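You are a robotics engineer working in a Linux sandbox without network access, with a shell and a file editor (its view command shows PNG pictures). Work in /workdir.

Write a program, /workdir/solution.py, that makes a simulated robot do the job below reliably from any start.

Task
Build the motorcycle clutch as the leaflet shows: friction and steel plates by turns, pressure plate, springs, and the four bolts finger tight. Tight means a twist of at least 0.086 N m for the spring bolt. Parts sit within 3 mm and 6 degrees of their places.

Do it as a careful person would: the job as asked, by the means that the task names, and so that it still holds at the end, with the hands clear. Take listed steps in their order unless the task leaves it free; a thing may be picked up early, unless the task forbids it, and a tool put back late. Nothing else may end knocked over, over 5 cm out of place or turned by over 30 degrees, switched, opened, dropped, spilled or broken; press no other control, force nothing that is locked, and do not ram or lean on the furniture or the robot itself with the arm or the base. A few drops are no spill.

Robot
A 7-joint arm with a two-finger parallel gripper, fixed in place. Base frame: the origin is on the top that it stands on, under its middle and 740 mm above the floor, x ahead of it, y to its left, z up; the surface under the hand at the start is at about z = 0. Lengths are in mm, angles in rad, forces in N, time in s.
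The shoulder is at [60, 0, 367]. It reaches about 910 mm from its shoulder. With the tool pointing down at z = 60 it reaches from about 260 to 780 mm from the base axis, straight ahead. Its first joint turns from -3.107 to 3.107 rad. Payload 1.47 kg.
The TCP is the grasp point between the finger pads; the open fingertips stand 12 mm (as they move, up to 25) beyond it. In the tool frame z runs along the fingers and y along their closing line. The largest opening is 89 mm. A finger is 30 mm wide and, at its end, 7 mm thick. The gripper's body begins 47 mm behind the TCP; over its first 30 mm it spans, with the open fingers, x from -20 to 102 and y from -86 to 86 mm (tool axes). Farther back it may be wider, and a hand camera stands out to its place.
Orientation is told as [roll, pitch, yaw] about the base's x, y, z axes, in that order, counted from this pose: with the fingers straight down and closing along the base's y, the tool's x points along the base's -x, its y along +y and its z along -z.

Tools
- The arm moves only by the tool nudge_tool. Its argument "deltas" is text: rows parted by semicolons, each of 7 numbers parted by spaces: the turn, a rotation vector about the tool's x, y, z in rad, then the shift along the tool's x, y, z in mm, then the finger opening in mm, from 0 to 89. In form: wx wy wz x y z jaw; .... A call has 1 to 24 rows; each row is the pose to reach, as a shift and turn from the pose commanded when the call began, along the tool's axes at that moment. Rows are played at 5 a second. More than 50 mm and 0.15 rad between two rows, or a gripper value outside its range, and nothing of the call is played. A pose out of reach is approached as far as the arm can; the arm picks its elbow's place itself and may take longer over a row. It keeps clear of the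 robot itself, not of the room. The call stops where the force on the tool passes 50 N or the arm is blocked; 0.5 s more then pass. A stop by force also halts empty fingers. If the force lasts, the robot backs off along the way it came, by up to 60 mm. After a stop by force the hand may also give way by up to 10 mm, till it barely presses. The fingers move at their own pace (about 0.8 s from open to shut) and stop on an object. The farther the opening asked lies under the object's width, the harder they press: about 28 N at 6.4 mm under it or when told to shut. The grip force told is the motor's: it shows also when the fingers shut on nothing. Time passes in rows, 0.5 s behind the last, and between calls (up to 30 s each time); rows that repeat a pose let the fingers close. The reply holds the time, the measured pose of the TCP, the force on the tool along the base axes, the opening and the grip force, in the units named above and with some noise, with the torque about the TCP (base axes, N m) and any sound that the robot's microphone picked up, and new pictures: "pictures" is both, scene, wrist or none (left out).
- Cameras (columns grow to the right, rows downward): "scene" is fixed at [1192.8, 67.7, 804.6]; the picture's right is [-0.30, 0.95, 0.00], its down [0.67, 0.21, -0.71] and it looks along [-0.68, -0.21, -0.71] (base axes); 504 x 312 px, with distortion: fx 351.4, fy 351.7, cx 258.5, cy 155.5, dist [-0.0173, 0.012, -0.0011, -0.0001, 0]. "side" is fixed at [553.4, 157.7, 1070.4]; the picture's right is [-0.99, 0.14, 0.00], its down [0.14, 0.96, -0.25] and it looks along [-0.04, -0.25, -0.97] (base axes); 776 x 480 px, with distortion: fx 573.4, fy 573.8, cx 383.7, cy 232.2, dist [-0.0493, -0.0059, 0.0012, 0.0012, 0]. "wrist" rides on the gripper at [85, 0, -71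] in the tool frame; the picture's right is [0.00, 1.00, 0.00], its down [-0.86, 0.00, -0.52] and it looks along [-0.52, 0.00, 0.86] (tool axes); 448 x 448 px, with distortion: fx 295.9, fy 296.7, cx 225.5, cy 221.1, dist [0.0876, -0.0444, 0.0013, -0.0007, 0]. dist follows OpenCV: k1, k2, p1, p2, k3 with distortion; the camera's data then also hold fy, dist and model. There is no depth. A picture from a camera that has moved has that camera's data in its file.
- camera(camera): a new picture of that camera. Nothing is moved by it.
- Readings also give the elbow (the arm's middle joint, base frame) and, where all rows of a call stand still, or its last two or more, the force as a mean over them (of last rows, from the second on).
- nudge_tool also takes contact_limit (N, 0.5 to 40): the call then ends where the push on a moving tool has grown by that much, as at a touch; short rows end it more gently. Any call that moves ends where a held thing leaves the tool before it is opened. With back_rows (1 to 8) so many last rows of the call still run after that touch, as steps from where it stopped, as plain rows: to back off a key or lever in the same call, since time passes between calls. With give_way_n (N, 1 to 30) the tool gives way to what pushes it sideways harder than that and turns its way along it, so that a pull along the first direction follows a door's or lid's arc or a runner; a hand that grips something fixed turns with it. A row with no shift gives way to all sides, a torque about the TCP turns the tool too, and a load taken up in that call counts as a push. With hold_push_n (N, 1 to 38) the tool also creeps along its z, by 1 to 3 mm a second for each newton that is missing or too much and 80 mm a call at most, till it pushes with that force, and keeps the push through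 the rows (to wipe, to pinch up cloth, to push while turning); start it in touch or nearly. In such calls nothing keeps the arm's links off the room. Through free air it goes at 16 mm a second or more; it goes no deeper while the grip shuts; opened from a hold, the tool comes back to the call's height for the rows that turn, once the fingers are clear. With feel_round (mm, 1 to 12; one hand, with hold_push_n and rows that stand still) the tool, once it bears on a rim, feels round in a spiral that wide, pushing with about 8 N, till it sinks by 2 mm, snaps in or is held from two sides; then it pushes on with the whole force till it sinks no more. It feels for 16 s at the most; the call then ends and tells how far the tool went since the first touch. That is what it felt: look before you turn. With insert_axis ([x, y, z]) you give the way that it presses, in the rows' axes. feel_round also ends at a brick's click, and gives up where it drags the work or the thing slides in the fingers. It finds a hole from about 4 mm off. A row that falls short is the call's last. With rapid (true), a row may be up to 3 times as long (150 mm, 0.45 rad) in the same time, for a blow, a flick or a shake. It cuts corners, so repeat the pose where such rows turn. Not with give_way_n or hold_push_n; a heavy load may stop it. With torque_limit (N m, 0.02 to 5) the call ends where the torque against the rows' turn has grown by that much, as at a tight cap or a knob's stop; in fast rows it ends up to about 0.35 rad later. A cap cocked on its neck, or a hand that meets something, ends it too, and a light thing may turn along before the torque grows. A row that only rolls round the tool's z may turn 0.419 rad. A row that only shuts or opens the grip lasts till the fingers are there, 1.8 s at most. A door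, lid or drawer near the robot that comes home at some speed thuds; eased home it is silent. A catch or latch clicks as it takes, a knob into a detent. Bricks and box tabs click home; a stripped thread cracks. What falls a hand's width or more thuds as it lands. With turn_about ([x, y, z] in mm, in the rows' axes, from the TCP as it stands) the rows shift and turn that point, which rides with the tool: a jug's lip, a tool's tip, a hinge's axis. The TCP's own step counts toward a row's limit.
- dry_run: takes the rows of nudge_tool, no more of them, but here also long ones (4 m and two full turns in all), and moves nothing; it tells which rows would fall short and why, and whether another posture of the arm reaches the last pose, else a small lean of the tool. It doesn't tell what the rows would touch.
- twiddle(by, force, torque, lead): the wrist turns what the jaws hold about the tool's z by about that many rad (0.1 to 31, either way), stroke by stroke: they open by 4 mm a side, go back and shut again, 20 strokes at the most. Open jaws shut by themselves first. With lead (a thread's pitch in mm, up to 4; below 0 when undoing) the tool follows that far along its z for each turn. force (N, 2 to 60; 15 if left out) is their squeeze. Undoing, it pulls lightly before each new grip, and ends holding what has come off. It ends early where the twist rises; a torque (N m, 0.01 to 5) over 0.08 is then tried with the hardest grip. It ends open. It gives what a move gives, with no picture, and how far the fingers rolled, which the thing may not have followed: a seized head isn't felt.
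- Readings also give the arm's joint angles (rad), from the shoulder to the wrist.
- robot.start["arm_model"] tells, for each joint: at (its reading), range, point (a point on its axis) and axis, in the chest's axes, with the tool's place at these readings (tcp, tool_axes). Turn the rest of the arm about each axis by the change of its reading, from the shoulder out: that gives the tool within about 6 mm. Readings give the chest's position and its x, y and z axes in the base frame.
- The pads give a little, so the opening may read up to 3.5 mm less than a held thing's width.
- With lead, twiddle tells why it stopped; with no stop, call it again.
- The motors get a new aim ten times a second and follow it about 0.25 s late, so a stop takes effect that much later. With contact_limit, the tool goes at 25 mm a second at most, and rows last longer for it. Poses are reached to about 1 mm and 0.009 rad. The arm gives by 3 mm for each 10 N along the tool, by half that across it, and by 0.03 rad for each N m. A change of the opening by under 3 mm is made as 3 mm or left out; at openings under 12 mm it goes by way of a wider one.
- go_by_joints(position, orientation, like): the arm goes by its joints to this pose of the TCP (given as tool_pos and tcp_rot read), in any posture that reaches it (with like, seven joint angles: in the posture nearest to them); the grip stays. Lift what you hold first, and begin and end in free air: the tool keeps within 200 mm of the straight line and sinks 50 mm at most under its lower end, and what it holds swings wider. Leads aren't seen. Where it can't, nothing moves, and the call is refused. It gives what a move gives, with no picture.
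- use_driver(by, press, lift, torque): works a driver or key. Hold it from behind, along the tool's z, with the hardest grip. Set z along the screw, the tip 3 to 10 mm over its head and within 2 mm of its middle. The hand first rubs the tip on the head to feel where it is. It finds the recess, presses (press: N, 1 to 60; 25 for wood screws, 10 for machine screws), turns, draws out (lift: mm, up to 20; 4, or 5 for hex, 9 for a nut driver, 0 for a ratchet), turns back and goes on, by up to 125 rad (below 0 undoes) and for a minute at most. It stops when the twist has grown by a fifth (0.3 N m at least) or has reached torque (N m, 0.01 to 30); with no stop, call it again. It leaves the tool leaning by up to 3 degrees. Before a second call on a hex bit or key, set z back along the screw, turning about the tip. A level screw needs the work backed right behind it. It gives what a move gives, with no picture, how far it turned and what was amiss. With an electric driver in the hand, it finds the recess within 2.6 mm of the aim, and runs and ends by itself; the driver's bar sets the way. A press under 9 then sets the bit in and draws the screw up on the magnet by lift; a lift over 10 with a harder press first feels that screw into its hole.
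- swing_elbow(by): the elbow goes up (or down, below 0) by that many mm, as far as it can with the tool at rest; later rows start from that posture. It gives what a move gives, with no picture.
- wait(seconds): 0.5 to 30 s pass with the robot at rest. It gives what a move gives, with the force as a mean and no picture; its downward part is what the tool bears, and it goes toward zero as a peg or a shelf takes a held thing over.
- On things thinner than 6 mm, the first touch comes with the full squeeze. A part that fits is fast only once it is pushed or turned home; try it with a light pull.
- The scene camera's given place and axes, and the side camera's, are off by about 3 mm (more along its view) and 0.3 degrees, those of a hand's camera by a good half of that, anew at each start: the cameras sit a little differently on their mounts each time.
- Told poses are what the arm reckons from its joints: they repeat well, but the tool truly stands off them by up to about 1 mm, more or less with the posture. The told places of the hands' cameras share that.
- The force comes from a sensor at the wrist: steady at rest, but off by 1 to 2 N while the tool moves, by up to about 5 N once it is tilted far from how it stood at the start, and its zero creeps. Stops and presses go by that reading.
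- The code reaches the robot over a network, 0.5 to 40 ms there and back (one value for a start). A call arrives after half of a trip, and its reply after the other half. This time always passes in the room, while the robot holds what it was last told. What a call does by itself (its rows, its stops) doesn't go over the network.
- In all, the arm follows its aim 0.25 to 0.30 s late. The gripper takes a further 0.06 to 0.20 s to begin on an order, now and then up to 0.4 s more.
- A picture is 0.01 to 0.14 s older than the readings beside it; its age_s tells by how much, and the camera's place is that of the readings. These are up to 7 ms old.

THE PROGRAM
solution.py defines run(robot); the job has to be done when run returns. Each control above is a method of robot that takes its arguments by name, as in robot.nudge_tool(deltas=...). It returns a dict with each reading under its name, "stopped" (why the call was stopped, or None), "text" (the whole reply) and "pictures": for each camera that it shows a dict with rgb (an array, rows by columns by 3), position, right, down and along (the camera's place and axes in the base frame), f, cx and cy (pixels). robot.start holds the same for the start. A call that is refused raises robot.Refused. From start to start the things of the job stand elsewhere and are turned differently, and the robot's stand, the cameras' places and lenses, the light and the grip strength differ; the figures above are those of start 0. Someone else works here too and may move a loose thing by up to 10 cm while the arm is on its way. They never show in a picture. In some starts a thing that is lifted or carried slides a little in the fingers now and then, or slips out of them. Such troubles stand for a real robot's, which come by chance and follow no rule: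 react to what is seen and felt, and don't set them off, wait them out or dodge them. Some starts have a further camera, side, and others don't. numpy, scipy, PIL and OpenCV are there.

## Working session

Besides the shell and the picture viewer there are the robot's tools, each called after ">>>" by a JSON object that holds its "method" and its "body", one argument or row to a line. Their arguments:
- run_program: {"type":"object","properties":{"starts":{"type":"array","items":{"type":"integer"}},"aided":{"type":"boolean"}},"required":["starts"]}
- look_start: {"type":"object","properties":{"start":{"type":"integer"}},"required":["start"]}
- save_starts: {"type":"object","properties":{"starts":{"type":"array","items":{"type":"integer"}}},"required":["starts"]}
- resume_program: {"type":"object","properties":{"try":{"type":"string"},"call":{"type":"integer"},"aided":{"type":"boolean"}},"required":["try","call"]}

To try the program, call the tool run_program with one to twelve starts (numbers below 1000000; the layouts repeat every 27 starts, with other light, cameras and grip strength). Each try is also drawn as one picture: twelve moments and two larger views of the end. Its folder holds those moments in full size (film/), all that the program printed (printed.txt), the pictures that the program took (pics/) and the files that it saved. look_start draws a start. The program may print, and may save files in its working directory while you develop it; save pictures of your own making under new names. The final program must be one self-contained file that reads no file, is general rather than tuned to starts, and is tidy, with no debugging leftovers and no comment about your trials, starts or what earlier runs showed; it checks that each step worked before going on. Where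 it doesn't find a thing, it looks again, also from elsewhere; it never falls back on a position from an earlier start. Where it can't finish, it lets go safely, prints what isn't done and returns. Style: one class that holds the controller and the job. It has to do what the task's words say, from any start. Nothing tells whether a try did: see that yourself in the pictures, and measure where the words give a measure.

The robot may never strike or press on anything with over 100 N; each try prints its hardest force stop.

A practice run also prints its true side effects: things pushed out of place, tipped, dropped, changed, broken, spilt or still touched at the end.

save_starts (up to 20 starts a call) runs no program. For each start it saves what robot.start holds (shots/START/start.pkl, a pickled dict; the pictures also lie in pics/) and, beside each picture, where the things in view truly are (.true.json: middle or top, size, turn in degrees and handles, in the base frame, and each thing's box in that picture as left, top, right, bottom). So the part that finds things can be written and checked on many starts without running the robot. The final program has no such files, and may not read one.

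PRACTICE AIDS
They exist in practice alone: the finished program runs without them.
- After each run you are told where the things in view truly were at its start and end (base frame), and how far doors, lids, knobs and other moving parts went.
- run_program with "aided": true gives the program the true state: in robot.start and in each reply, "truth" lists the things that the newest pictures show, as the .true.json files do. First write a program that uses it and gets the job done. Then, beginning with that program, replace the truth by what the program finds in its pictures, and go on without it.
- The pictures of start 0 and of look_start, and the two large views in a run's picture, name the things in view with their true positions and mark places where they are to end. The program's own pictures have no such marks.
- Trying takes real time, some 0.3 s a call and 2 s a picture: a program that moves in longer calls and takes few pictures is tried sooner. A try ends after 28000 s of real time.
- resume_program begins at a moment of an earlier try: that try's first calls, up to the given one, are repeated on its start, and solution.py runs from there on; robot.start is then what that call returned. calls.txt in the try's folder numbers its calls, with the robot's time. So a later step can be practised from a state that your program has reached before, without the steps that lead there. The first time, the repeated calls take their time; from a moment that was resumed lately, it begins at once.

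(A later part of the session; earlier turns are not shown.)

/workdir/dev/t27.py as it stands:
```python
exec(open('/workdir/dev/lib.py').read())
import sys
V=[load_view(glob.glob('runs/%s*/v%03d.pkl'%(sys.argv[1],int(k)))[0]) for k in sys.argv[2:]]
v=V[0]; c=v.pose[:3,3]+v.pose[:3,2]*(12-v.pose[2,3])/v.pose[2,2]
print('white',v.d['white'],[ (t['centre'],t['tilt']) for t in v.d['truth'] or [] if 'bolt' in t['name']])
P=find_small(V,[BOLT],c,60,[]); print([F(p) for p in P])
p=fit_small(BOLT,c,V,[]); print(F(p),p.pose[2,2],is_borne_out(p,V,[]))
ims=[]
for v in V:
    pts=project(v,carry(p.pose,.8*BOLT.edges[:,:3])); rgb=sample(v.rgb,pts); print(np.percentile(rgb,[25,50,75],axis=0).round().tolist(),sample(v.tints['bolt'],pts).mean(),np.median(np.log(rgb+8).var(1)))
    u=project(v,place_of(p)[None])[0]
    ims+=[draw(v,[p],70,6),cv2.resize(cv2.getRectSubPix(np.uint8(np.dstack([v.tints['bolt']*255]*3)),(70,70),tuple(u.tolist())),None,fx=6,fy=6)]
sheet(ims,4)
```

>>> {"method": "run_program", "body": {
  "starts": [73,74,75,76,77,78,79,80,82,83,84,85],
  "aided": true
}}

```text
start 73: the program ran to its end; ended at 1623 s after 791 calls; force stops 0; side effects: none; picture: runs/039_start73/film.png
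truly, at the start (base frame, mm): friction plate middle [709.0, -204.0, 18.0], turned 135.0 degrees; steel plate middle [432.0, 71.0, 17.0], turned 139.0 degrees; friction plate middle [595.0, -317.0, 18.0], turned 135.0 degrees; steel plate middle [334.0, -55.0, 17.0], turned 135.0 degrees; friction plate middle [818.0, -313.0, 18.0], turned 135.0 degrees; steel plate middle [337.0, 168.0, 17.0], turned 135.0 degrees; friction plate middle [705.0, -426.0, 18.0], turned 135.0 degrees; pressure plate middle [243.0, 62.0, 18.0], turned 139.0 degrees; clutch spring middle [588.0, -190.0, 11.0], turned -11.0 degrees; clutch spring middle [548.0, -101.0, 11.0], turned -16.0 degrees; clutch spring middle [546.0, -43.0, 17.0], turned 148.0 degrees; clutch spring middle [433.0, -88.0, 11.0], turned 141.0 degrees; spring bolt middle [685.0, -62.0, 11.0], turned 95.0 degrees; spring bolt middle [632.0, -54.0, 14.0], turned 135.0 degrees; spring bolt middle [597.0, -18.0, 14.0], turned 135.0 degrees; spring bolt middle [561.0, 17.0, 14.0], turned 135.0 degrees
truly, at the end (base frame, mm): friction plate middle [479.0, -171.0, 51.0], turned 45.0 degrees; steel plate middle [479.0, -171.0, 53.0], turned 45.0 degrees; friction plate middle [478.0, -172.0, 55.0], turned 45.0 degrees; steel plate middle [479.0, -172.0, 58.0], turned 46.0 degrees; friction plate middle [479.0, -172.0, 65.0], turned 45.0 degrees; steel plate middle [479.0, -172.0, 62.0], turned 45.0 degrees; friction plate middle [479.0, -171.0, 60.0], turned 45.0 degrees; pressure plate middle [479.0, -172.0, 78.0], turned 134.0 degrees; clutch spring middle [479.0, -145.0, 86.0], turned -14.0 degrees; clutch spring middle [452.0, -171.0, 86.0], turned -129.0 degrees; clutch spring middle [506.0, -172.0, 86.0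], turned 147.0 degrees; clutch spring middle [479.0, -199.0, 86.0], turned -7.0 degrees; spring bolt middle [479.0, -145.0, 97.0], turned 83.0 degrees; spring bolt middle [506.0, -172.0, 97.0], turned -180.0 degrees; spring bolt middle [452.0, -172.0, 97.0], turned -137.0 degrees; spring bolt middle [479.0, -199.0, 97.0], turned 139.0 degrees
Setback: the spring slipped out of the fingers.
Setback: the spring is not in its seat.
The clutch is built.
fitted 16 real 1456

start 74: the program ran to its end; ended at 1707 s after 822 calls; force stops 0; side effects: none; picture: runs/039_start74/film.png
truly, at the start (base frame, mm): friction plate middle [709.0, -133.0, 18.0], turned 135.0 degrees; steel plate middle [438.0, 137.0, 17.0], turned 137.0 degrees; friction plate middle [595.0, -246.0, 18.0], turned 135.0 degrees; steel plate middle [316.0, 33.0, 17.0], turned 129.0 degrees; friction plate middle [818.0, -243.0, 18.0], turned 135.0 degrees; steel plate middle [342.0, 232.0, 17.0], turned 135.0 degrees; friction plate middle [705.0, -356.0, 18.0], turned 135.0 degrees; pressure plate middle [228.0, 133.0, 18.0], turned 134.0 degrees; clutch spring middle [615.0, -37.0, 17.0], turned 128.0 degrees; clutch spring middle [589.0, -64.0, 11.0], turned 160.0 degrees; clutch spring middle [546.0, 17.0, 17.0], turned 131.0 degrees; clutch spring middle [502.0, 57.0, 17.0], turned 144.0 degrees; spring bolt middle [713.0, -6.0, 9.0], turned -49.0 degrees; spring bolt middle [600.0, 4.0, 17.0], turned -113.0 degrees; spring bolt middle [610.0, 83.0, 11.0], turned 71.0 degrees; spring bolt middle [510.0, 190.0, 11.0], turned -26.0 degrees
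truly, at the end (base frame, mm): friction plate middle [479.0, -101.0, 51.0], turned 45.0 degrees; steel plate middle [479.0, -101.0, 53.0], turned 45.0 degrees; friction plate middle [479.0, -102.0, 55.0], turned 45.0 degrees; steel plate middle [479.0, -101.0, 58.0], turned 46.0 degrees; friction plate middle [478.0, -101.0, 65.0], turned 45.0 degrees; steel plate middle [478.0, -101.0, 62.0], turned 46.0 degrees; friction plate middle [479.0, -101.0, 60.0], turned 45.0 degrees; pressure plate middle [479.0, -101.0, 78.0], turned 45.0 degrees; clutch spring middle [478.0, -128.0, 86.0], turned 129.0 degrees; clutch spring middle [505.0, -102.0, 86.0], turned 132.0 degrees; clutch spring middle [451.0, -102.0, 86.0], turned 117.0 degrees; clutch spring middle [478.0, -74.0, 86.0], turned 117.0 degrees; spring bolt middle [479.0, -74.0, 97.0], turned -153.0 degrees; spring bolt middle [452.0, -101.0, 97.0], turned -28.0 degrees; spring bolt middle [506.0, -101.0, 97.0], turned 136.0 degrees; spring bolt middle [479.0, -128.0, 97.0], turned -51.0 degrees
Setback: the bolt has to be taken anew.
Setback: the bolt has to be taken anew.
Setback: the bolt has to be taken anew.
The clutch is built.
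fitted 16 real 1554

start 75: the program ran to its end; ended at 3982 s after 1399 calls; force stops 0; side effects: none; picture: runs/039_start75/film.png
truly, at the start (base frame, mm): friction plate middle [695.0, 257.0, 18.0], turned 180.0 degrees; steel plate middle [315.0, 261.0, 17.0], turned 177.0 degrees; friction plate middle [695.0, 97.0, 18.0], turned 180.0 degrees; steel plate middle [317.0, 98.0, 17.0], turned -176.0 degrees; friction plate middle [850.0, 257.0, 18.0], turned 180.0 degrees; steel plate middle [170.0, 257.0, 17.0], turned 180.0 degrees; friction plate middle [850.0, 97.0, 18.0], turned 180.0 degrees; pressure plate middle [184.0, 121.0, 18.0], turned 179.0 degrees; clutch spring middle [607.0, 213.0, 11.0], turned 75.0 degrees; clutch spring middle [558.0, 257.0, 17.0], turned -173.0 degrees; clutch spring middle [512.0, 225.0, 11.0], turned -94.0 degrees; clutch spring middle [445.0, 250.0, 17.0], turned -172.0 degrees; spring bolt middle [585.0, 309.0, 14.0], turned 180.0 degrees; spring bolt middle [535.0, 309.0, 14.0], turned 180.0 degrees; spring bolt middle [510.0, 346.0, 11.0], turned 112.0 degrees; spring bolt middle [423.0, 351.0, 11.0], turned 127.0 degrees
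truly, at the end (base frame, mm): friction plate middle [510.0, 116.0, 51.0], turned -90.0 degrees; steel plate middle [511.0, 116.0, 53.0], turned 90.0 degrees; friction plate middle [510.0, 117.0, 55.0], turned 90.0 degrees; steel plate middle [511.0, 116.0, 58.0], turned 91.0 degrees; friction plate middle [510.0, 116.0, 65.0], turned 90.0 degrees; steel plate middle [511.0, 116.0, 62.0], turned 90.0 degrees; friction plate middle [509.0, 117.0, 60.0], turned 90.0 degrees; pressure plate middle [510.0, 117.0, 78.0], turned -180.0 degrees; clutch spring middle [490.0, 98.0, 86.0], turned 78.0 degrees; clutch spring middle [491.0, 136.0, 86.0], turned -165.0 degrees; clutch spring middle [529.0, 98.0, 86.0], turned -137.0 degrees; clutch spring middle [529.0, 136.0, 86.0], turned -172.0 degrees; spring bolt middle [585.0, 309.0, 14.0], turned 180.0 degrees; spring bolt middle [529.0, 136.0, 97.0], turned -102.0 degrees; spring bolt middle [491.0, 136.0, 97.0], turned 66.0 degrees; spring bolt middle [491.0, 98.0, 97.0], turned 93.0 degrees
Setback: the friction plate slipped out of the fingers.
Setback: there is no way to take the bolt.
Setback: there is no place to look from.
Setback: there is no place to look from.
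Setback: the bolt has moved.
Setback: no bolt is to be seen.
Setback: there is no place to look from.
Setback: the bolt has moved.
Setback: there is no place to look from.
Setback: there is no place to look from.
Setback: there is no place to look from.
Setback: there is no place to look from.
Setback: there is no place to look from.
Not fitted: bolt
fitted 15 real 4022

start 76: the program ran to its end; ended at 2092 s after 1100 calls; force stops 0; side effects: none; picture: runs/039_start76/film.png
truly, at the start (base frame, mm): friction plate middle [695.0, 157.0, 18.0], turned 180.0 degrees; steel plate middle [320.0, 160.0, 17.0], turned 175.0 degrees; friction plate middle [695.0, -3.0, 18.0], turned 180.0 degrees; steel plate middle [325.0, -3.0, 17.0], turned 180.0 degrees; friction plate middle [850.0, 157.0, 18.0], turned 180.0 degrees; steel plate middle [170.0, 157.0, 17.0], turned 180.0 degrees; friction plate middle [850.0, -3.0, 18.0], turned 180.0 degrees; pressure plate middle [192.0, 5.0, 18.0], turned -177.0 degrees; clutch spring middle [586.0, 142.0, 17.0], turned 7.0 degrees; clutch spring middle [538.0, 116.0, 8.0], turned 4.0 degrees; clutch spring middle [464.0, 107.0, 8.0], turned 4.0 degrees; clutch spring middle [413.0, 110.0, 11.0], turned -65.0 degrees; spring bolt middle [662.0, 248.0, 11.0], turned 61.0 degrees; spring bolt middle [520.0, 249.0, 9.0], turned -92.0 degrees; spring bolt middle [485.0, 209.0, 14.0], turned 180.0 degrees; spring bolt middle [416.0, 255.0, 11.0], turned 119.0 degrees
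truly, at the end (base frame, mm): friction plate middle [510.0, 17.0, 51.0], turned 90.0 degrees; steel plate middle [510.0, 17.0, 53.0], turned 90.0 degrees; friction plate middle [510.0, 16.0, 55.0], turned 90.0 degrees; steel plate middle [510.0, 16.0, 58.0], turned 90.0 degrees; friction plate middle [510.0, 16.0, 65.0], turned 90.0 degrees; steel plate middle [510.0, 16.0, 62.0], turned 90.0 degrees; friction plate middle [510.0, 17.0, 60.0], turned 90.0 degrees; pressure plate middle [510.0, 16.0, 78.0], turned 180.0 degrees; clutch spring middle [491.0, -3.0, 86.0], turned -71.0 degrees; clutch spring middle [529.0, -3.0, 86.0], turned 133.0 degrees; clutch spring middle [528.0, 36.0, 86.0], turned 89.0 degrees; clutch spring middle [490.0, 36.0, 86.0], turned -77.0 degrees; spring bolt middle [491.0, 36.0, 97.0], turned 54.0 degrees; spring bolt middle [697.0, 79.0, 14.0], turned -155.0 degrees; spring bolt middle [529.0, 36.0, 97.0], turned -90.0 degrees; spring bolt middle [491.0, -2.0, 97.0], turned 149.0 degrees
Setback: the steel plate slipped out of the fingers.
Setback: the pressure plate is not in its seat.
Setback: the pressure plate slipped out of the fingers.
Setback: the bolt has to be taken anew.
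Setback: the bolt has to be taken anew.
Setback: the bolt has to be taken anew.
Setback: the bolt has to be taken anew.
Setback: the bolt has to be taken anew.
Setback: the bolt has to be taken anew.
Setback: the bolt has to be taken anew.
Setback: the bolt has to be taken anew.
Setback: the bolt has to be taken anew.
Not fitted: bolt
fitted 15 real 1806

start 77: the program ran to its end; ended at 3212 s after 1326 calls; force stops 0; side effects: none; picture: runs/039_start77/film.png
truly, at the start (base frame, mm): friction plate middle [695.0, 257.0, 18.0], turned 180.0 degrees; steel plate middle [310.0, 264.0, 17.0], turned -179.0 degrees; friction plate middle [695.0, 97.0, 18.0], turned 180.0 degrees; steel plate middle [325.0, 97.0, 17.0], turned 180.0 degrees; friction plate middle [850.0, 257.0, 18.0], turned 180.0 degrees; steel plate middle [173.0, 240.0, 17.0], turned 178.0 degrees; friction plate middle [850.0, 97.0, 18.0], turned 180.0 degrees; pressure plate middle [193.0, 90.0, 18.0], turned -177.0 degrees; clutch spring middle [603.0, 247.0, 17.0], turned -138.0 degrees; clutch spring middle [540.0, 240.0, 17.0], turned 116.0 degrees; clutch spring middle [464.0, 201.0, 11.0], turned -72.0 degrees; clutch spring middle [449.0, 260.0, 17.0], turned -171.0 degrees; spring bolt middle [585.0, 309.0, 14.0], turned 180.0 degrees; spring bolt middle [572.0, 354.0, 11.0], turned -42.0 degrees; spring bolt middle [454.0, 347.0, 11.0], turned 131.0 degrees; spring bolt middle [412.0, 350.0, 9.0], turned -82.0 degrees
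truly, at the end (base frame, mm): friction plate middle [510.0, 117.0, 51.0], turned 0.0 degrees; steel plate middle [511.0, 117.0, 53.0], turned 90.0 degrees; friction plate middle [510.0, 117.0, 55.0], turned 45.0 degrees; steel plate middle [510.0, 117.0, 58.0], turned 91.0 degrees; friction plate middle [510.0, 117.0, 65.0], turned 90.0 degrees; steel plate middle [510.0, 117.0, 62.0], turned -180.0 degrees; friction plate middle [510.0, 117.0, 60.0], turned 90.0 degrees; pressure plate middle [510.0, 117.0, 78.0], turned -180.0 degrees; clutch spring middle [490.0, 97.0, 86.0], turned -85.0 degrees; clutch spring middle [530.0, 136.0, 86.0], turned 31.0 degrees; clutch spring middle [491.0, 135.0, 86.0], turned -166.0 degrees; clutch spring middle [529.0, 98.0, 86.0], turned -165.0 degrees; spring bolt middle [529.0, 136.0, 97.0], turned -100.0 degrees; spring bolt middle [491.0, 98.0, 97.0], turned -7.0 degrees; spring bolt middle [491.0, 136.0, 97.0], turned 140.0 degrees; spring bolt middle [233.0, 156.0, 16.0], turned -92.0 degrees
Setback: the friction plate slipped out of the fingers.
Setback: the friction plate is not in its seat.
Setback: the steel plate slipped out of the fingers.
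Setback: the friction plate slipped out of the fingers.
Setback: the friction plate slipped out of the fingers.
Setback: the pressure plate slipped out of the fingers.
Setback: the pressure plate is not in its seat.
Setback: no pressure plate is to be seen.
Setback: no pressure plate is to be seen.
Setback: no pressure plate is to be seen.
Setback: no pressure plate is to be seen.
Setback: a move fell short: stopped in row 2: the force on t
Setback: the bolt has to be taken anew.
Setback: the bolt has to be taken anew.
Setback: the bolt has to be taken anew.
Setback: the bolt has to be taken anew.
Setback: the bolt has to be taken anew.
Setback: the bolt has to be taken anew.
Setback: the bolt has to be taken anew.
Setback: the bolt has to be taken anew.
Setback: the bolt has moved.
Not fitted: bolt
fitted 15 real 3137

start 78: the program ran to its end; ended at 1618 s after 753 calls; force stops 0; side effects: none; picture: runs/039_start78/film.png
truly, at the start (base frame, mm): friction plate middle [709.0, -204.0, 18.0], turned 135.0 degrees; steel plate middle [447.0, 58.0, 17.0], turned 135.0 degrees; friction plate middle [595.0, -317.0, 18.0], turned 135.0 degrees; steel plate middle [334.0, -55.0, 17.0], turned 135.0 degrees; friction plate middle [818.0, -313.0, 18.0], turned 135.0 degrees; steel plate middle [354.0, 160.0, 17.0], turned 138.0 degrees; friction plate middle [705.0, -426.0, 18.0], turned 135.0 degrees; pressure plate middle [237.0, 46.0, 18.0], turned 129.0 degrees; clutch spring middle [582.0, -129.0, 11.0], turned -115.0 degrees; clutch spring middle [535.0, -100.0, 11.0], turned -60.0 degrees; clutch spring middle [514.0, -69.0, 11.0], turned 120.0 degrees; clutch spring middle [503.0, -11.0, 17.0], turned -71.0 degrees; spring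 bolt middle [668.0, -89.0, 14.0], turned 135.0 degrees; spring bolt middle [651.0, -18.0, 11.0], turned 146.0 degrees; spring bolt middle [626.0, 14.0, 11.0], turned 86.0 degrees; spring bolt middle [532.0, 102.0, 11.0], turned -19.0 degrees
truly, at the end (base frame, mm): friction plate middle [479.0, -172.0, 51.0], turned 45.0 degrees; steel plate middle [479.0, -172.0, 53.0], turned 44.0 degrees; friction plate middle [478.0, -172.0, 55.0], turned 45.0 degrees; steel plate middle [479.0, -172.0, 58.0], turned 45.0 degrees; friction plate middle [479.0, -172.0, 65.0], turned 44.0 degrees; steel plate middle [479.0, -172.0, 62.0], turned 44.0 degrees; friction plate middle [479.0, -171.0, 60.0], turned 45.0 degrees; pressure plate middle [479.0, -172.0, 78.0], turned 44.0 degrees; clutch spring middle [479.0, -145.0, 86.0], turned -122.0 degrees; clutch spring middle [505.0, -172.0, 86.0], turned -124.0 degrees; clutch spring middle [452.0, -172.0, 86.0], turned 88.0 degrees; clutch spring middle [479.0, -198.0, 86.0], turned -103.0 degrees; spring bolt middle [452.0, -172.0, 97.0], turned -145.0 degrees; spring bolt middle [479.0, -199.0, 97.0], turned 89.0 degrees; spring bolt middle [506.0, -172.0, 97.0], turned 138.0 degrees; spring bolt middle [479.0, -145.0, 97.0], turned -13.0 degrees
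The clutch is built.
fitted 16 real 1458

start 79: the program ran to its end; ended at 1527 s after 707 calls; force stops 0; side effects: none; picture: runs/039_start79/film.png
truly, at the start (base frame, mm): friction plate middle [695.0, 157.0, 18.0], turned 180.0 degrees; steel plate middle [325.0, 157.0, 17.0], turned 180.0 degrees; friction plate middle [695.0, -3.0, 18.0], turned 180.0 degrees; steel plate middle [327.0, 3.0, 17.0], turned 179.0 degrees; friction plate middle [850.0, 157.0, 18.0], turned 180.0 degrees; steel plate middle [175.0, 158.0, 17.0], turned 176.0 degrees; friction plate middle [850.0, -3.0, 18.0], turned 180.0 degrees; pressure plate middle [185.0, 16.0, 18.0], turned 172.0 degrees; clutch spring middle [607.0, 125.0, 11.0], turned -56.0 degrees; clutch spring middle [525.0, 104.0, 11.0], turned -16.0 degrees; clutch spring middle [550.0, 149.0, 17.0], turned 177.0 degrees; clutch spring middle [448.0, 104.0, 11.0], turned 55.0 degrees; spring bolt middle [585.0, 209.0, 14.0], turned 180.0 degrees; spring bolt middle [535.0, 247.0, 11.0], turned -139.0 degrees; spring bolt middle [443.0, 239.0, 11.0], turned 45.0 degrees; spring bolt middle [397.0, 254.0, 11.0], turned -119.0 degrees
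truly, at the end (base frame, mm): friction plate middle [510.0, 17.0, 51.0], turned 90.0 degrees; steel plate middle [510.0, 17.0, 53.0], turned 90.0 degrees; friction plate middle [510.0, 17.0, 55.0], turned 89.0 degrees; steel plate middle [510.0, 17.0, 58.0], turned 89.0 degrees; friction plate middle [510.0, 16.0, 65.0], turned 90.0 degrees; steel plate middle [510.0, 17.0, 62.0], turned 90.0 degrees; friction plate middle [510.0, 16.0, 60.0], turned 90.0 degrees; pressure plate middle [510.0, 17.0, 78.0], turned -180.0 degrees; clutch spring middle [492.0, 36.0, 86.0], turned -104.0 degrees; clutch spring middle [529.0, -2.0, 86.0], turned -96.0 degrees; clutch spring middle [490.0, -2.0, 86.0], turned -149.0 degrees; clutch spring middle [529.0, 36.0, 86.0], turned 101.0 degrees; spring bolt middle [529.0, 36.0, 97.0], turned -177.0 degrees; spring bolt middle [529.0, -2.0, 97.0], turned -133.0 degrees; spring bolt middle [491.0, 36.0, 97.0], turned 64.0 degrees; spring bolt middle [491.0, -2.0, 97.0], turned -93.0 degrees
The clutch is built.
fitted 16 real 1422

start 80: the program ran to its end; ended at 1525 s after 718 calls; force stops 0; side effects: none; picture: runs/039_start80/film.png
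truly, at the start (base frame, mm): friction plate middle [682.0, 257.0, 18.0], turned -177.0 degrees; steel plate middle [319.0, 254.0, 17.0], turned -175.0 degrees; friction plate middle [695.0, 97.0, 18.0], turned 180.0 degrees; steel plate middle [315.0, 103.0, 17.0], turned -179.0 degrees; friction plate middle [850.0, 257.0, 18.0], turned 180.0 degrees; steel plate middle [170.0, 257.0, 17.0], turned 180.0 degrees; friction plate middle [850.0, 97.0, 18.0], turned 180.0 degrees; pressure plate middle [176.0, 111.0, 18.0], turned 173.0 degrees; clutch spring middle [585.0, 261.0, 17.0], turned 180.0 degrees; clutch spring middle [545.0, 213.0, 8.0], turned -173.0 degrees; clutch spring middle [476.0, 275.0, 17.0], turned -158.0 degrees; clutch spring middle [435.0, 244.0, 17.0], turned 31.0 degrees; spring bolt middle [585.0, 309.0, 14.0], turned 180.0 degrees; spring bolt middle [535.0, 309.0, 14.0], turned 180.0 degrees; spring bolt middle [512.0, 357.0, 11.0], turned 67.0 degrees; spring bolt middle [403.0, 326.0, 11.0], turned -8.0 degrees
truly, at the end (base frame, mm): friction plate middle [510.0, 117.0, 51.0], turned 90.0 degrees; steel plate middle [509.0, 117.0, 53.0], turned 90.0 degrees; friction plate middle [510.0, 116.0, 55.0], turned 90.0 degrees; steel plate middle [510.0, 117.0, 58.0], turned 90.0 degrees; friction plate middle [510.0, 117.0, 65.0], turned 90.0 degrees; steel plate middle [509.0, 117.0, 62.0], turned 89.0 degrees; friction plate middle [510.0, 116.0, 60.0], turned 90.0 degrees; pressure plate middle [510.0, 116.0, 78.0], turned 179.0 degrees; clutch spring middle [491.0, 98.0, 86.0], turned 158.0 degrees; clutch spring middle [529.0, 136.0, 86.0], turned 0.0 degrees; clutch spring middle [491.0, 135.0, 86.0], turned -168.0 degrees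; clutch spring middle [529.0, 97.0, 86.0], turned -28.0 degrees; spring bolt middle [529.0, 136.0, 97.0], turned -84.0 degrees; spring bolt middle [491.0, 98.0, 97.0], turned -146.0 degrees; spring bolt middle [491.0, 136.0, 97.0], turned 62.0 degrees; spring bolt middle [529.0, 98.0, 97.0], turned -21.0 degrees
The clutch is built.
fitted 16 real 1428

start 82: the program ran to its end; ended at 1565 s after 730 calls; force stops 0; side effects: none; picture: runs/039_start82/film.png
truly, at the start (base frame, mm): friction plate middle [246.0, -256.0, 18.0], turned -45.0 degrees; steel plate middle [508.0, -517.0, 17.0], turned -45.0 degrees; friction plate middle [359.0, -143.0, 18.0], turned -45.0 degrees; steel plate middle [610.0, -423.0, 17.0], turned -45.0 degrees; friction plate middle [137.0, -146.0, 18.0], turned -45.0 degrees; steel plate middle [611.0, -623.0, 17.0], turned -47.0 degrees; friction plate middle [250.0, -33.0, 18.0], turned -45.0 degrees; pressure plate middle [707.0, -524.0, 18.0], turned -38.0 degrees; clutch spring middle [370.0, -304.0, 11.0], turned 145.0 degrees; clutch spring middle [332.0, -347.0, 17.0], turned -61.0 degrees; clutch spring middle [469.0, -408.0, 11.0], turned -74.0 degrees; clutch spring middle [401.0, -445.0, 17.0], turned 82.0 degrees; spring bolt middle [287.0, -370.0, 14.0], turned -45.0 degrees; spring bolt middle [285.0, -426.0, 9.0], turned -133.0 degrees; spring bolt middle [328.0, -474.0, 11.0], turned -97.0 degrees; spring bolt middle [390.0, -515.0, 11.0], turned 161.0 degrees
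truly, at the end (base frame, mm): friction plate middle [476.0, -287.0, 51.0], turned 45.0 degrees; steel plate middle [476.0, -288.0, 53.0], turned 45.0 degrees; friction plate middle [476.0, -288.0, 55.0], turned 46.0 degrees; steel plate middle [476.0, -287.0, 58.0], turned -46.0 degrees; friction plate middle [476.0, -288.0, 65.0], turned 45.0 degrees; steel plate middle [476.0, -288.0, 62.0], turned 45.0 degrees; friction plate middle [477.0, -287.0, 60.0], turned 45.0 degrees; pressure plate middle [476.0, -288.0, 78.0], turned -45.0 degrees; clutch spring middle [476.0, -314.0, 86.0], turned 133.0 degrees; clutch spring middle [476.0, -261.0, 86.0], turned -42.0 degrees; clutch spring middle [449.0, -288.0, 86.0], turned -44.0 degrees; clutch spring middle [504.0, -287.0, 86.0], turned 76.0 degrees; spring bolt middle [503.0, -288.0, 97.0], turned 59.0 degrees; spring bolt middle [449.0, -288.0, 97.0], turned -98.0 degrees; spring bolt middle [476.0, -315.0, 97.0], turned -23.0 degrees; spring bolt middle [476.0, -261.0, 97.0], turned -88.0 degrees
The clutch is built.
fitted 16 real 1415

start 83: the program ran to its end; ended at 1609 s after 760 calls; force stops 0; side effects: none; picture: runs/039_start83/film.png
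truly, at the start (base frame, mm): friction plate middle [709.0, -204.0, 18.0], turned 135.0 degrees; steel plate middle [447.0, 67.0, 17.0], turned 137.0 degrees; friction plate middle [595.0, -317.0, 18.0], turned 135.0 degrees; steel plate middle [329.0, -44.0, 17.0], turned 133.0 degrees; friction plate middle [818.0, -313.0, 18.0], turned 135.0 degrees; steel plate middle [337.0, 168.0, 17.0], turned 135.0 degrees; friction plate middle [705.0, -426.0, 18.0], turned 135.0 degrees; pressure plate middle [233.0, 64.0, 18.0], turned 139.0 degrees; clutch spring middle [581.0, -149.0, 11.0], turned -159.0 degrees; clutch spring middle [607.0, -99.0, 17.0], turned 121.0 degrees; clutch spring middle [566.0, -111.0, 11.0], turned -35.0 degrees; clutch spring middle [512.0, -4.0, 17.0], turned -103.0 degrees; spring bolt middle [697.0, -74.0, 11.0], turned 16.0 degrees; spring bolt middle [651.0, -21.0, 11.0], turned 89.0 degrees; spring bolt middle [581.0, -42.0, 17.0], turned -2.0 degrees; spring bolt middle [589.0, 47.0, 11.0], turned -61.0 degrees
truly, at the end (base frame, mm): friction plate middle [479.0, -171.0, 51.0], turned 45.0 degrees; steel plate middle [479.0, -171.0, 53.0], turned 46.0 degrees; friction plate middle [478.0, -172.0, 55.0], turned 45.0 degrees; steel plate middle [479.0, -172.0, 58.0], turned 44.0 degrees; friction plate middle [478.0, -172.0, 65.0], turned 45.0 degrees; steel plate middle [480.0, -172.0, 62.0], turned 45.0 degrees; friction plate middle [479.0, -171.0, 60.0], turned 45.0 degrees; pressure plate middle [479.0, -172.0, 78.0], turned 45.0 degrees; clutch spring middle [479.0, -199.0, 86.0], turned -174.0 degrees; clutch spring middle [506.0, -171.0, 86.0], turned 131.0 degrees; clutch spring middle [452.0, -172.0, 86.0],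 turned -67.0 degrees; clutch spring middle [479.0, -145.0, 86.0], turned -93.0 degrees; spring bolt middle [479.0, -199.0, 97.0], turned -19.0 degrees; spring bolt middle [506.0, -172.0, 97.0], turned 159.0 degrees; spring bolt middle [452.0, -172.0, 97.0], turned 101.0 degrees; spring bolt middle [479.0, -145.0, 97.0], turned -72.0 degrees
Setback: the friction plate slipped out of the fingers.
Setback: the friction plate is not in its seat.
The clutch is built.
fitted 16 real 1418

start 84: the program ran to its end; ended at 1519 s after 704 calls; force stops 0; side effects: none; picture: runs/039_start84/film.png
truly, at the start (base frame, mm): friction plate middle [695.0, 157.0, 18.0], turned 180.0 degrees; steel plate middle [313.0, 158.0, 17.0], turned -176.0 degrees; friction plate middle [695.0, -3.0, 18.0], turned 180.0 degrees; steel plate middle [325.0, -3.0, 17.0], turned 180.0 degrees; friction plate middle [850.0, 157.0, 18.0], turned 180.0 degrees; steel plate middle [170.0, 157.0, 17.0], turned 180.0 degrees; friction plate middle [850.0, -3.0, 18.0], turned 180.0 degrees; pressure plate middle [189.0, -8.0, 18.0], turned -174.0 degrees; clutch spring middle [563.0, 154.0, 17.0], turned -59.0 degrees; clutch spring middle [491.0, 145.0, 17.0], turned -93.0 degrees; clutch spring middle [432.0, 123.0, 11.0], turned 49.0 degrees; clutch spring middle [426.0, 67.0, 8.0], turned -92.0 degrees; spring bolt middle [573.0, 257.0, 11.0], turned 99.0 degrees; spring bolt middle [612.0, 249.0, 11.0], turned 59.0 degrees; spring bolt middle [485.0, 209.0, 14.0], turned 180.0 degrees; spring bolt middle [445.0, 251.0, 11.0], turned 50.0 degrees
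truly, at the end (base frame, mm): friction plate middle [511.0, 17.0, 51.0], turned 90.0 degrees; steel plate middle [510.0, 17.0, 53.0], turned 91.0 degrees; friction plate middle [510.0, 17.0, 55.0], turned 90.0 degrees; steel plate middle [510.0, 16.0, 58.0], turned 90.0 degrees; friction plate middle [510.0, 16.0, 65.0], turned 90.0 degrees; steel plate middle [509.0, 16.0, 62.0], turned 90.0 degrees; friction plate middle [510.0, 17.0, 60.0], turned 90.0 degrees; pressure plate middle [510.0, 17.0, 78.0], turned 180.0 degrees; clutch spring middle [491.0, -2.0, 86.0], turned -71.0 degrees; clutch spring middle [529.0, -2.0, 86.0], turned -108.0 degrees; clutch spring middle [528.0, 36.0, 86.0], turned 34.0 degrees; clutch spring middle [491.0, 36.0, 86.0], turned 52.0 degrees; spring bolt middle [529.0, -2.0, 97.0], turned 96.0 degrees; spring bolt middle [529.0, 36.0, 97.0], turned -160.0 degrees; spring bolt middle [491.0, -2.0, 97.0], turned -141.0 degrees; spring bolt middle [491.0, 36.0, 97.0], turned 56.0 degrees
The clutch is built.
fitted 16 real 1410

start 85: the program ran to its end; ended at 1703 s after 808 calls; force stops 0; side effects: none; picture: runs/039_start85/film.png
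truly, at the start (base frame, mm): friction plate middle [695.0, 257.0, 18.0], turned 180.0 degrees; steel plate middle [319.0, 265.0, 17.0], turned 179.0 degrees; friction plate middle [695.0, 97.0, 18.0], turned 180.0 degrees; steel plate middle [325.0, 97.0, 17.0], turned 180.0 degrees; friction plate middle [850.0, 257.0, 18.0], turned 180.0 degrees; steel plate middle [167.0, 258.0, 17.0], turned 179.0 degrees; friction plate middle [850.0, 97.0, 18.0], turned 180.0 degrees; pressure plate middle [193.0, 123.0, 18.0], turned 175.0 degrees; clutch spring middle [589.0, 208.0, 8.0], turned -22.0 degrees; clutch spring middle [513.0, 213.0, 8.0], turned -14.0 degrees; clutch spring middle [478.0, 200.0, 11.0], turned -89.0 degrees; clutch spring middle [424.0, 226.0, 8.0], turned -90.0 degrees; spring bolt middle [589.0, 287.0, 17.0], turned 79.0 degrees; spring bolt middle [599.0, 347.0, 11.0], turned 1.0 degrees; spring bolt middle [477.0, 351.0, 9.0], turned -92.0 degrees; spring bolt middle [420.0, 340.0, 11.0], turned -180.0 degrees
truly, at the end (base frame, mm): friction plate middle [510.0, 118.0, 51.0], turned 90.0 degrees; steel plate middle [510.0, 118.0, 53.0], turned -179.0 degrees; friction plate middle [510.0, 116.0, 55.0], turned 90.0 degrees; steel plate middle [510.0, 117.0, 58.0], turned 90.0 degrees; friction plate middle [510.0, 116.0, 65.0], turned 90.0 degrees; steel plate middle [510.0, 116.0, 62.0], turned 90.0 degrees; friction plate middle [510.0, 118.0, 60.0], turned 90.0 degrees; pressure plate middle [510.0, 117.0, 78.0], turned 180.0 degrees; clutch spring middle [490.0, 136.0, 86.0], turned 7.0 degrees; clutch spring middle [491.0, 97.0, 86.0], turned -111.0 degrees; clutch spring middle [529.0, 97.0, 86.0], turned -178.0 degrees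; clutch spring middle [529.0, 136.0, 86.0], turned 49.0 degrees; spring bolt middle [491.0, 98.0, 97.0], turned 105.0 degrees; spring bolt middle [529.0, 98.0, 97.0], turned -69.0 degrees; spring bolt middle [529.0, 136.0, 97.0], turned 22.0 degrees; spring bolt middle [491.0, 136.0, 97.0], turned -173.0 degrees
The clutch is built.
fitted 16 real 1645
```

```bash
cd /workdir; dev/lg 039_start76 210 | grep -v "RAISED\|=====\|nudge_tool" | grep -B5 -A0 "taken anew" | tail -32; dev/lg 039_start74 210 | grep -v "RAISED\|=====\|nudge_tool" | grep -B6 -A6 "taken anew" | tail -14
```

```text
 973  1871    measure_held bol<324.9 76.8 31.8|y-151 t69.4>q0.29 [bol<0.5 0.1 18.2|y0 t69.6>q0.29 18.80 v195 true-est [-0.9  0.2 -0.8] tilt 111] 
 973  1871    plan_release   
 980  1880    set_down  <324.4 77.1 66.3|y-151 t0.3> 
 980  1880  PRINT Setback: the bolt has to be taken anew.
--
 989  1894  plan_grasp {cost=10.23 least=1.50 depth=6.00 width=19 opening=25 pose=<326.3 78.0 37.1|y-151 t34.4> touch=False total=10.23}  
1001  1920  pick  [18.80 bol<10.0 -0.0 18.0|y-0 t34.8>q0.00 [ 0.3  0.5  0.   2.4 -0.1  0.9 -0.1]] 
1002  1920    measure_held bol<324.8 77.3 31.8|y-151 t69.2>q0.27 [bol<10.2 0.0 18.2|y-0 t34.8>q0.27 18.80 v200 true-est [-0.8 -0.3 -0.8] tilt 110] 
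1002  1920    plan_release   
1009  1929    set_down  <333.0 81.8 66.4|y-151 t34.2> 
1009  1929  PRINT Setback: the bolt has to be taken anew.
--
1019  1944  plan_grasp {cost=7.41 least=1.50 depth=6.00 width=19 opening=25 pose=<325.3 77.5 34.8|y29 t0.0> touch=False total=11.51}  
1031  1968  pick  [18.80 bol<-0.2 -0.0 19.3|y-180 t68.7>q0.00 [ 0.4  0.2 -0.   2.9  0.3  0.   2.7]] 
1032  1969    measure_held bol<326.6 77.8 31.9|y-151 t68.8>q0.39 [bol<-0.6 -0.1 19.0|y-180 t68.8>q0.39 18.80 v205 true-est [-0.6  0.2 -0.9] tilt 109] 
1032  1969    plan_release   
1039  1982    set_down  <325.5 77.6 67.0|y-151 t0.1> 
1039  1982  PRINT Setback: the bolt has to be taken anew.
--
1049  1997  plan_grasp {cost=11.81 least=1.50 depth=6.00 width=19 opening=25 pose=<325.9 76.3 34.6|y-152 t8.6> touch=False total=13.24}  
1062  2025  pick  [18.80 bol<-1.1 -0.0 19.1|y-181 t62.4>q0.00 [ 1.9 -0.7 -2.1  2.8 -1.9  0.5  1. ]] 
1063  2026    measure_held bol<327.1 77.7 31.8|y29 t70.6>q0.42 [bol<-1.2 -0.1 18.9|y-181 t62.1>q0.42 18.80 v210 true-est [-0.1  0.3 -0.8] tilt 111] 
1063  2026    plan_release   
1070  2040    set_down  <324.0 74.6 65.9|y-122 t8.3> 
1070  2040  PRINT Setback: the bolt has to be taken anew.
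--
1079  2053  plan_grasp {cost=11.42 least=1.50 depth=4.00 width=19 opening=25 pose=<336.9 86.2 34.5|y53 t61.2> touch=True total=17.86}  (6s)
1091  2078  pick  [18.80 bol<-9.5 -0.0 20.8|y6 t52.1>q0.00 [ 0.6  0.8 -0.1  1.9 -0.2  1.4  2.8]] 
1092  2078    measure_held bol<326.8 76.1 31.6|y59 t68.0>q0.37 [bol<-9.1 -0.7 21.2|y6 t52.0>q0.37 18.80 v215 true-est [-0.8 -0.1 -0.6] tilt 109] 
1092  2078    plan_release   
1099  2091    set_down  <692.6 82.1 69.6|y-187 t22.5> 
1099  2091  PRINT Setback: the bolt has to be taken anew.
 660  1205  inspect bol<653.5 -189.1 15.9|y-9 t70.2>q0.43  
 660  1205  plan_grasp   (4s)
 660  1205  plan_grasp {cost=2.85 least=1.50 depth=5.00 width=19 opening=25 pose=<660.3 -190.1 34.8|y-189 t17.2> touch=True total=4.38}  
 674  1231  pick  [18.90 bol<-0.7 0.0 19.0|y-180 t87.0>q0.00 [-0.3  1.2 -0.   0.9 -0.   1.3 -0.1]] 
 675  1232    measure_held bol<653.6 -188.9 32.2|y-8 t69.8>q0.36 [bol<-0.5 -0.2 19.1|y-180 t87.1>q0.36 18.90 v140 true-est [-0.6 -0.1 -1.2] tilt 109] 
 675  1232    plan_release   
 682  1243    set_down  <400.9 75.2 65.6|y-159 t17.3> 
 682  1243  PRINT Setback: the bolt has to be taken anew.
 691  1256  inspect bol<392.6 71.9 15.6|y22 t71.2>q0.43  
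 691  1256  plan_grasp {cost=2.17 least=1.50 depth=6.00 width=19 opening=25 pose=<395.8 73.2 36.6|y-159 t34.4> touch=False total=5.77}  
 703  1276  pick  [18.90 bol<8.7 0.0 20.0|y-180 t74.5>q0.00 [ 0.3  0.6 -0.   2.1 -0.1  1.  -0.1]] 
 704  1276    measure_held bol<392.0 72.3 31.3|y22 t71.2>q0.38 [bol<8.6 -0.4 19.9|y-180 t74.5>q0.38 18.90 v145 true-est [-0.  -0.3 -0.3] tilt 110] 
 704  1276    plan_release {cost=3.55 step=step seat=<19.1 -19.1 97.0|y-240 t0.0> pose=<484.3 -52.9 94.0|y76 t74.5> rise=6.50 total=7.54}  
 706  1278    REFUSED go_by_joints it found no way there; nothing moved
```

```bash
cd /workdir; dev/lg 039_start75 260 | grep -v "RAISED\|=====\|nudge_tool\|twiddle" | grep -B9 -A22 "no way to take" | cut -c1-260; dev/lg 039_start75 900 | grep "survey" | grep -o "bol<[^>]*>q...."| tr '\n' ' '
```

```text
 504   714    feel_in  <528.3 135.2 134.1|y-165 t0.1> 
 507   718  place  [<527.6 135.1 166.5|y-165 t0.1> 0 [ 0.3  0.3  0.   2.2 -0.   0.7  0. ]] 
 510   722  sight_fitted bol<527.9 135.6 101.4|y-16 t1.6>q0.39 v115 
 535   885  tighten  [0.09 0.12 0.15 0.11 0.10 0.15 0.18] 
 539   890  sight_fitted bol<528.4 135.6 97.1|y20 t3.2>q0.41 v117 
 547   901  inspect bol<584.9 308.1 16.6|y2 t10.3>q0.50  
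 547   901  plan_grasp   (9s)
 547   901  plan_grasp   (9s)
 547   901  plan_grasp   (9s)
 547   901  PRINT Setback: there is no way to take the bolt.
 572  1018  search_for  [bol<426.7 349.8 19.1|y11 t24.0>q0.33 bol<509.5 345.5 10.8|y-249 t0.5>q0.42 bol<584.9 308.1 16.6|y2 t10.3>q-9.00 bol<505.9 49.3 78.2|y82 t82.8>q0.29] (58s)
 577  1043  inspect   
 581  1050  search_for  [bol<426.7 349.8 19.1|y11 t24.0>q0.33 bol<509.5 345.5 10.8|y-249 t0.5>q0.42 bol<584.9 308.1 16.6|y2 t10.3>q-9.00 bol<476.7 -126.0 8.5|y-220 t50.5>q0.26] 
 581  1050  PRINT Setback: there is no place to look from.
 585  1058  search_for  [bol<426.7 349.8 19.1|y11 t24.0>q0.33 bol<509.5 345.5 10.8|y-249 t0.5>q0.42 bol<584.9 308.1 16.6|y2 t10.3>q-9.00 bol<476.7 -126.0 8.5|y-220 t50.5>q-9.00 bol<488.4 -115.2 4.7|y-252 t51.1>q0.26] (4s)
 585  1058  PRINT Setback: there is no place to look from.
 589  1068  search_for  [bol<426.7 349.8 19.1|y11 t24.0>q0.33 bol<509.5 345.5 10.8|y-249 t0.5>q0.42 bol<584.9 308.1 16.6|y2 t10.3>q-9.00 bol<476.7 -126.0 8.5|y-220 t50.5>q-9.00 bol<488.4 -115.2 4.7|y-252 t51.1>q-9.00 bol<441.6 124.5 76.8|y-189 t81.5>q0.25 bol<
 593  1090  inspect   (7s)
 597  1103  inspect   (7s)
 609  1164  search_for  [bol<426.7 349.8 19.1|y11 t24.0>q0.33 bol<509.5 345.5 10.8|y-249 t0.5>q0.42 bol<584.9 308.1 16.6|y2 t10.3>q-9.00 bol<476.7 -126.0 8.5|y-220 t50.5>q-9.00 bol<488.4 -115.2 4.7|y-252 t51.1>q-9.00 bol<576.1 112.7 80.2|y-193 t86.8>q0.24] (46
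 613  1183  inspect   (7s)
 637  1306  search_for  [bol<426.7 349.8 19.1|y11 t24.0>q0.33 bol<509.5 345.5 10.8|y-249 t0.5>q0.42 bol<584.9 308.1 16.6|y2 t10.3>q-9.00 bol<476.7 -126.0 8.5|y-220 t50.5>q-9.00 bol<488.4 -115.2 4.7|y-252 t51.1>q-9.00 bol<459.6 157.2 78.3|y-215 t85.0>q0.29] (87
 641  1325  inspect   
 649  1363  search_for  [bol<426.7 349.8 19.1|y11 t24.0>q0.33 bol<509.5 345.5 10.8|y-249 t0.5>q0.42 bol<584.9 308.1 16.6|y2 t10.3>q-9.00 bol<476.7 -126.0 8.5|y-220 t50.5>q-9.00 bol<488.4 -115.2 4.7|y-252 t51.1>q-9.00 bol<420.0 334.3 19.4|y-136 t40.6>q0.28] (21
 656  1379  inspect bol<423.2 350.3 10.7|y-231 t0.2>q0.40  
 656  1379  plan_grasp {cost=0.96 least=4 depth=7.00 width=14 opening=20 pose=<423.2 350.4 39.8|y-81 t0.2> touch=False total=0.99}  
 668  1396  pick  [12.00 bol<-0.5 0.0 29.1|y-210 t0.2>q0.00 [ 0.7  0.6  0.   2.1 -0.1  0.5 -0.9]] 
 669  1397    measure_held bol<423.0 350.8 27.3|y-231 t0.2>q0.18 [bol<-0.7 0.0 29.0|y-210 t0.3>q0.18 12.00 v174 true-est [-0.   0.2 -0.3] tilt 2] 
 669  1397    plan_release {cost=0.05 step=step seat=<-19.1 -19.1 97.0|y45 t0.0> pose=<490.9 97.5 125.7|y-165 t0.3> rise=6.50 total=0.05}  
 673  1403    measure_held bol<489.8 97.4 129.7|y45 t0.2>q0.21 [bol<-0.8 0.0 28.8|y-210 t0.4>q0.21 12.00 v175 true-est [0.2 0.6 0.3] tilt 2] 
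 675  1405    measure_held bol<490.1 98.1 112.1|y45 t0.0>q0.14 [bol<-0.9 -0.3 28.8|y-210 t0.4>q0.14 12.00 v176 true-est [ 0.9 -0.1 -0.1] tilt 2] 
 678  1409    feel_in  <491.3 97.3 131.9|y-165 t0.4> 
bol<584.7 307.9 16.2|y-185 t23.8>q0.43 bol<534.8 308.3 14.9|y16 t3.7>q0.45 bol<426.7 349.8 19.1|y11 t24.0>q0.33 bol<510.3 344.7 13.7|y-131 t2.7>q0.31 
```

```bash
cd /workdir; ls runs/039_start75/v11[89].pkl runs/039_start75/v12[01].pkl; python3 dev/t27.py 039_start75 118 119; dev/lg 039_start75 200 | grep -B7 "PRINT.*has moved" | grep -v "RAISED\|====\|search" | cut -c1-170
```

```text
runs/039_start75/v118.pkl
runs/039_start75/v119.pkl
runs/039_start75/v120.pkl
runs/039_start75/v121.pkl
white [0.99 1.   0.95] [([585.0, 309.0, 14.0], 0), ([529.0, 136.0, 97.0], 0), ([510.0, 346.0, 11.0], 0), ([423.0, 351.0, 11.0], 0)]
['bol<584.7 308.3 13.7|y-61 t0.6>q0.50']
bol<584.8 308.3 13.6|y3 t0.4>q0.50 0.9999734111375663 True
[[39.0, 35.0, 31.0], [49.0, 47.0, 45.0], [57.0, 55.0, 54.0]] 0.9340914 0.0011573032
[[27.0, 24.0, 21.0], [41.0, 38.0, 37.0], [57.0, 55.0, 54.0]] 0.8825943 0.000890402
 763  1809  inspect   (5s)
 779  1886  inspect bol<577.1 128.1 69.8|y-8 t80.5>q0.27  (5s)
 779  1886  plan_grasp   (4s)
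 779  1886  plan_grasp   (3s)
 779  1886  plan_grasp {cost=4.14 least=1.50 depth=6.00 width=19 opening=25 pose=<582.0 127.6 90.8|y-185 t17.2> touch=False total=12.59}  (3s)
 785  1909  PRINT Setback: the bolt has moved.
--
1067  2934  inspect   (4s)
1075  2964  inspect bol<450.9 122.9 83.2|y-191 t77.6>q0.29  (5s)
1075  2964  plan_grasp   (4s)
1075  2964  plan_grasp {cost=3.94 least=1.50 depth=6.00 width=19 opening=25 pose=<447.1 123.0 101.8|y-182 t8.6> touch=False total=5.54}  
1079  2980  PRINT Setback: the bolt has moved.
```

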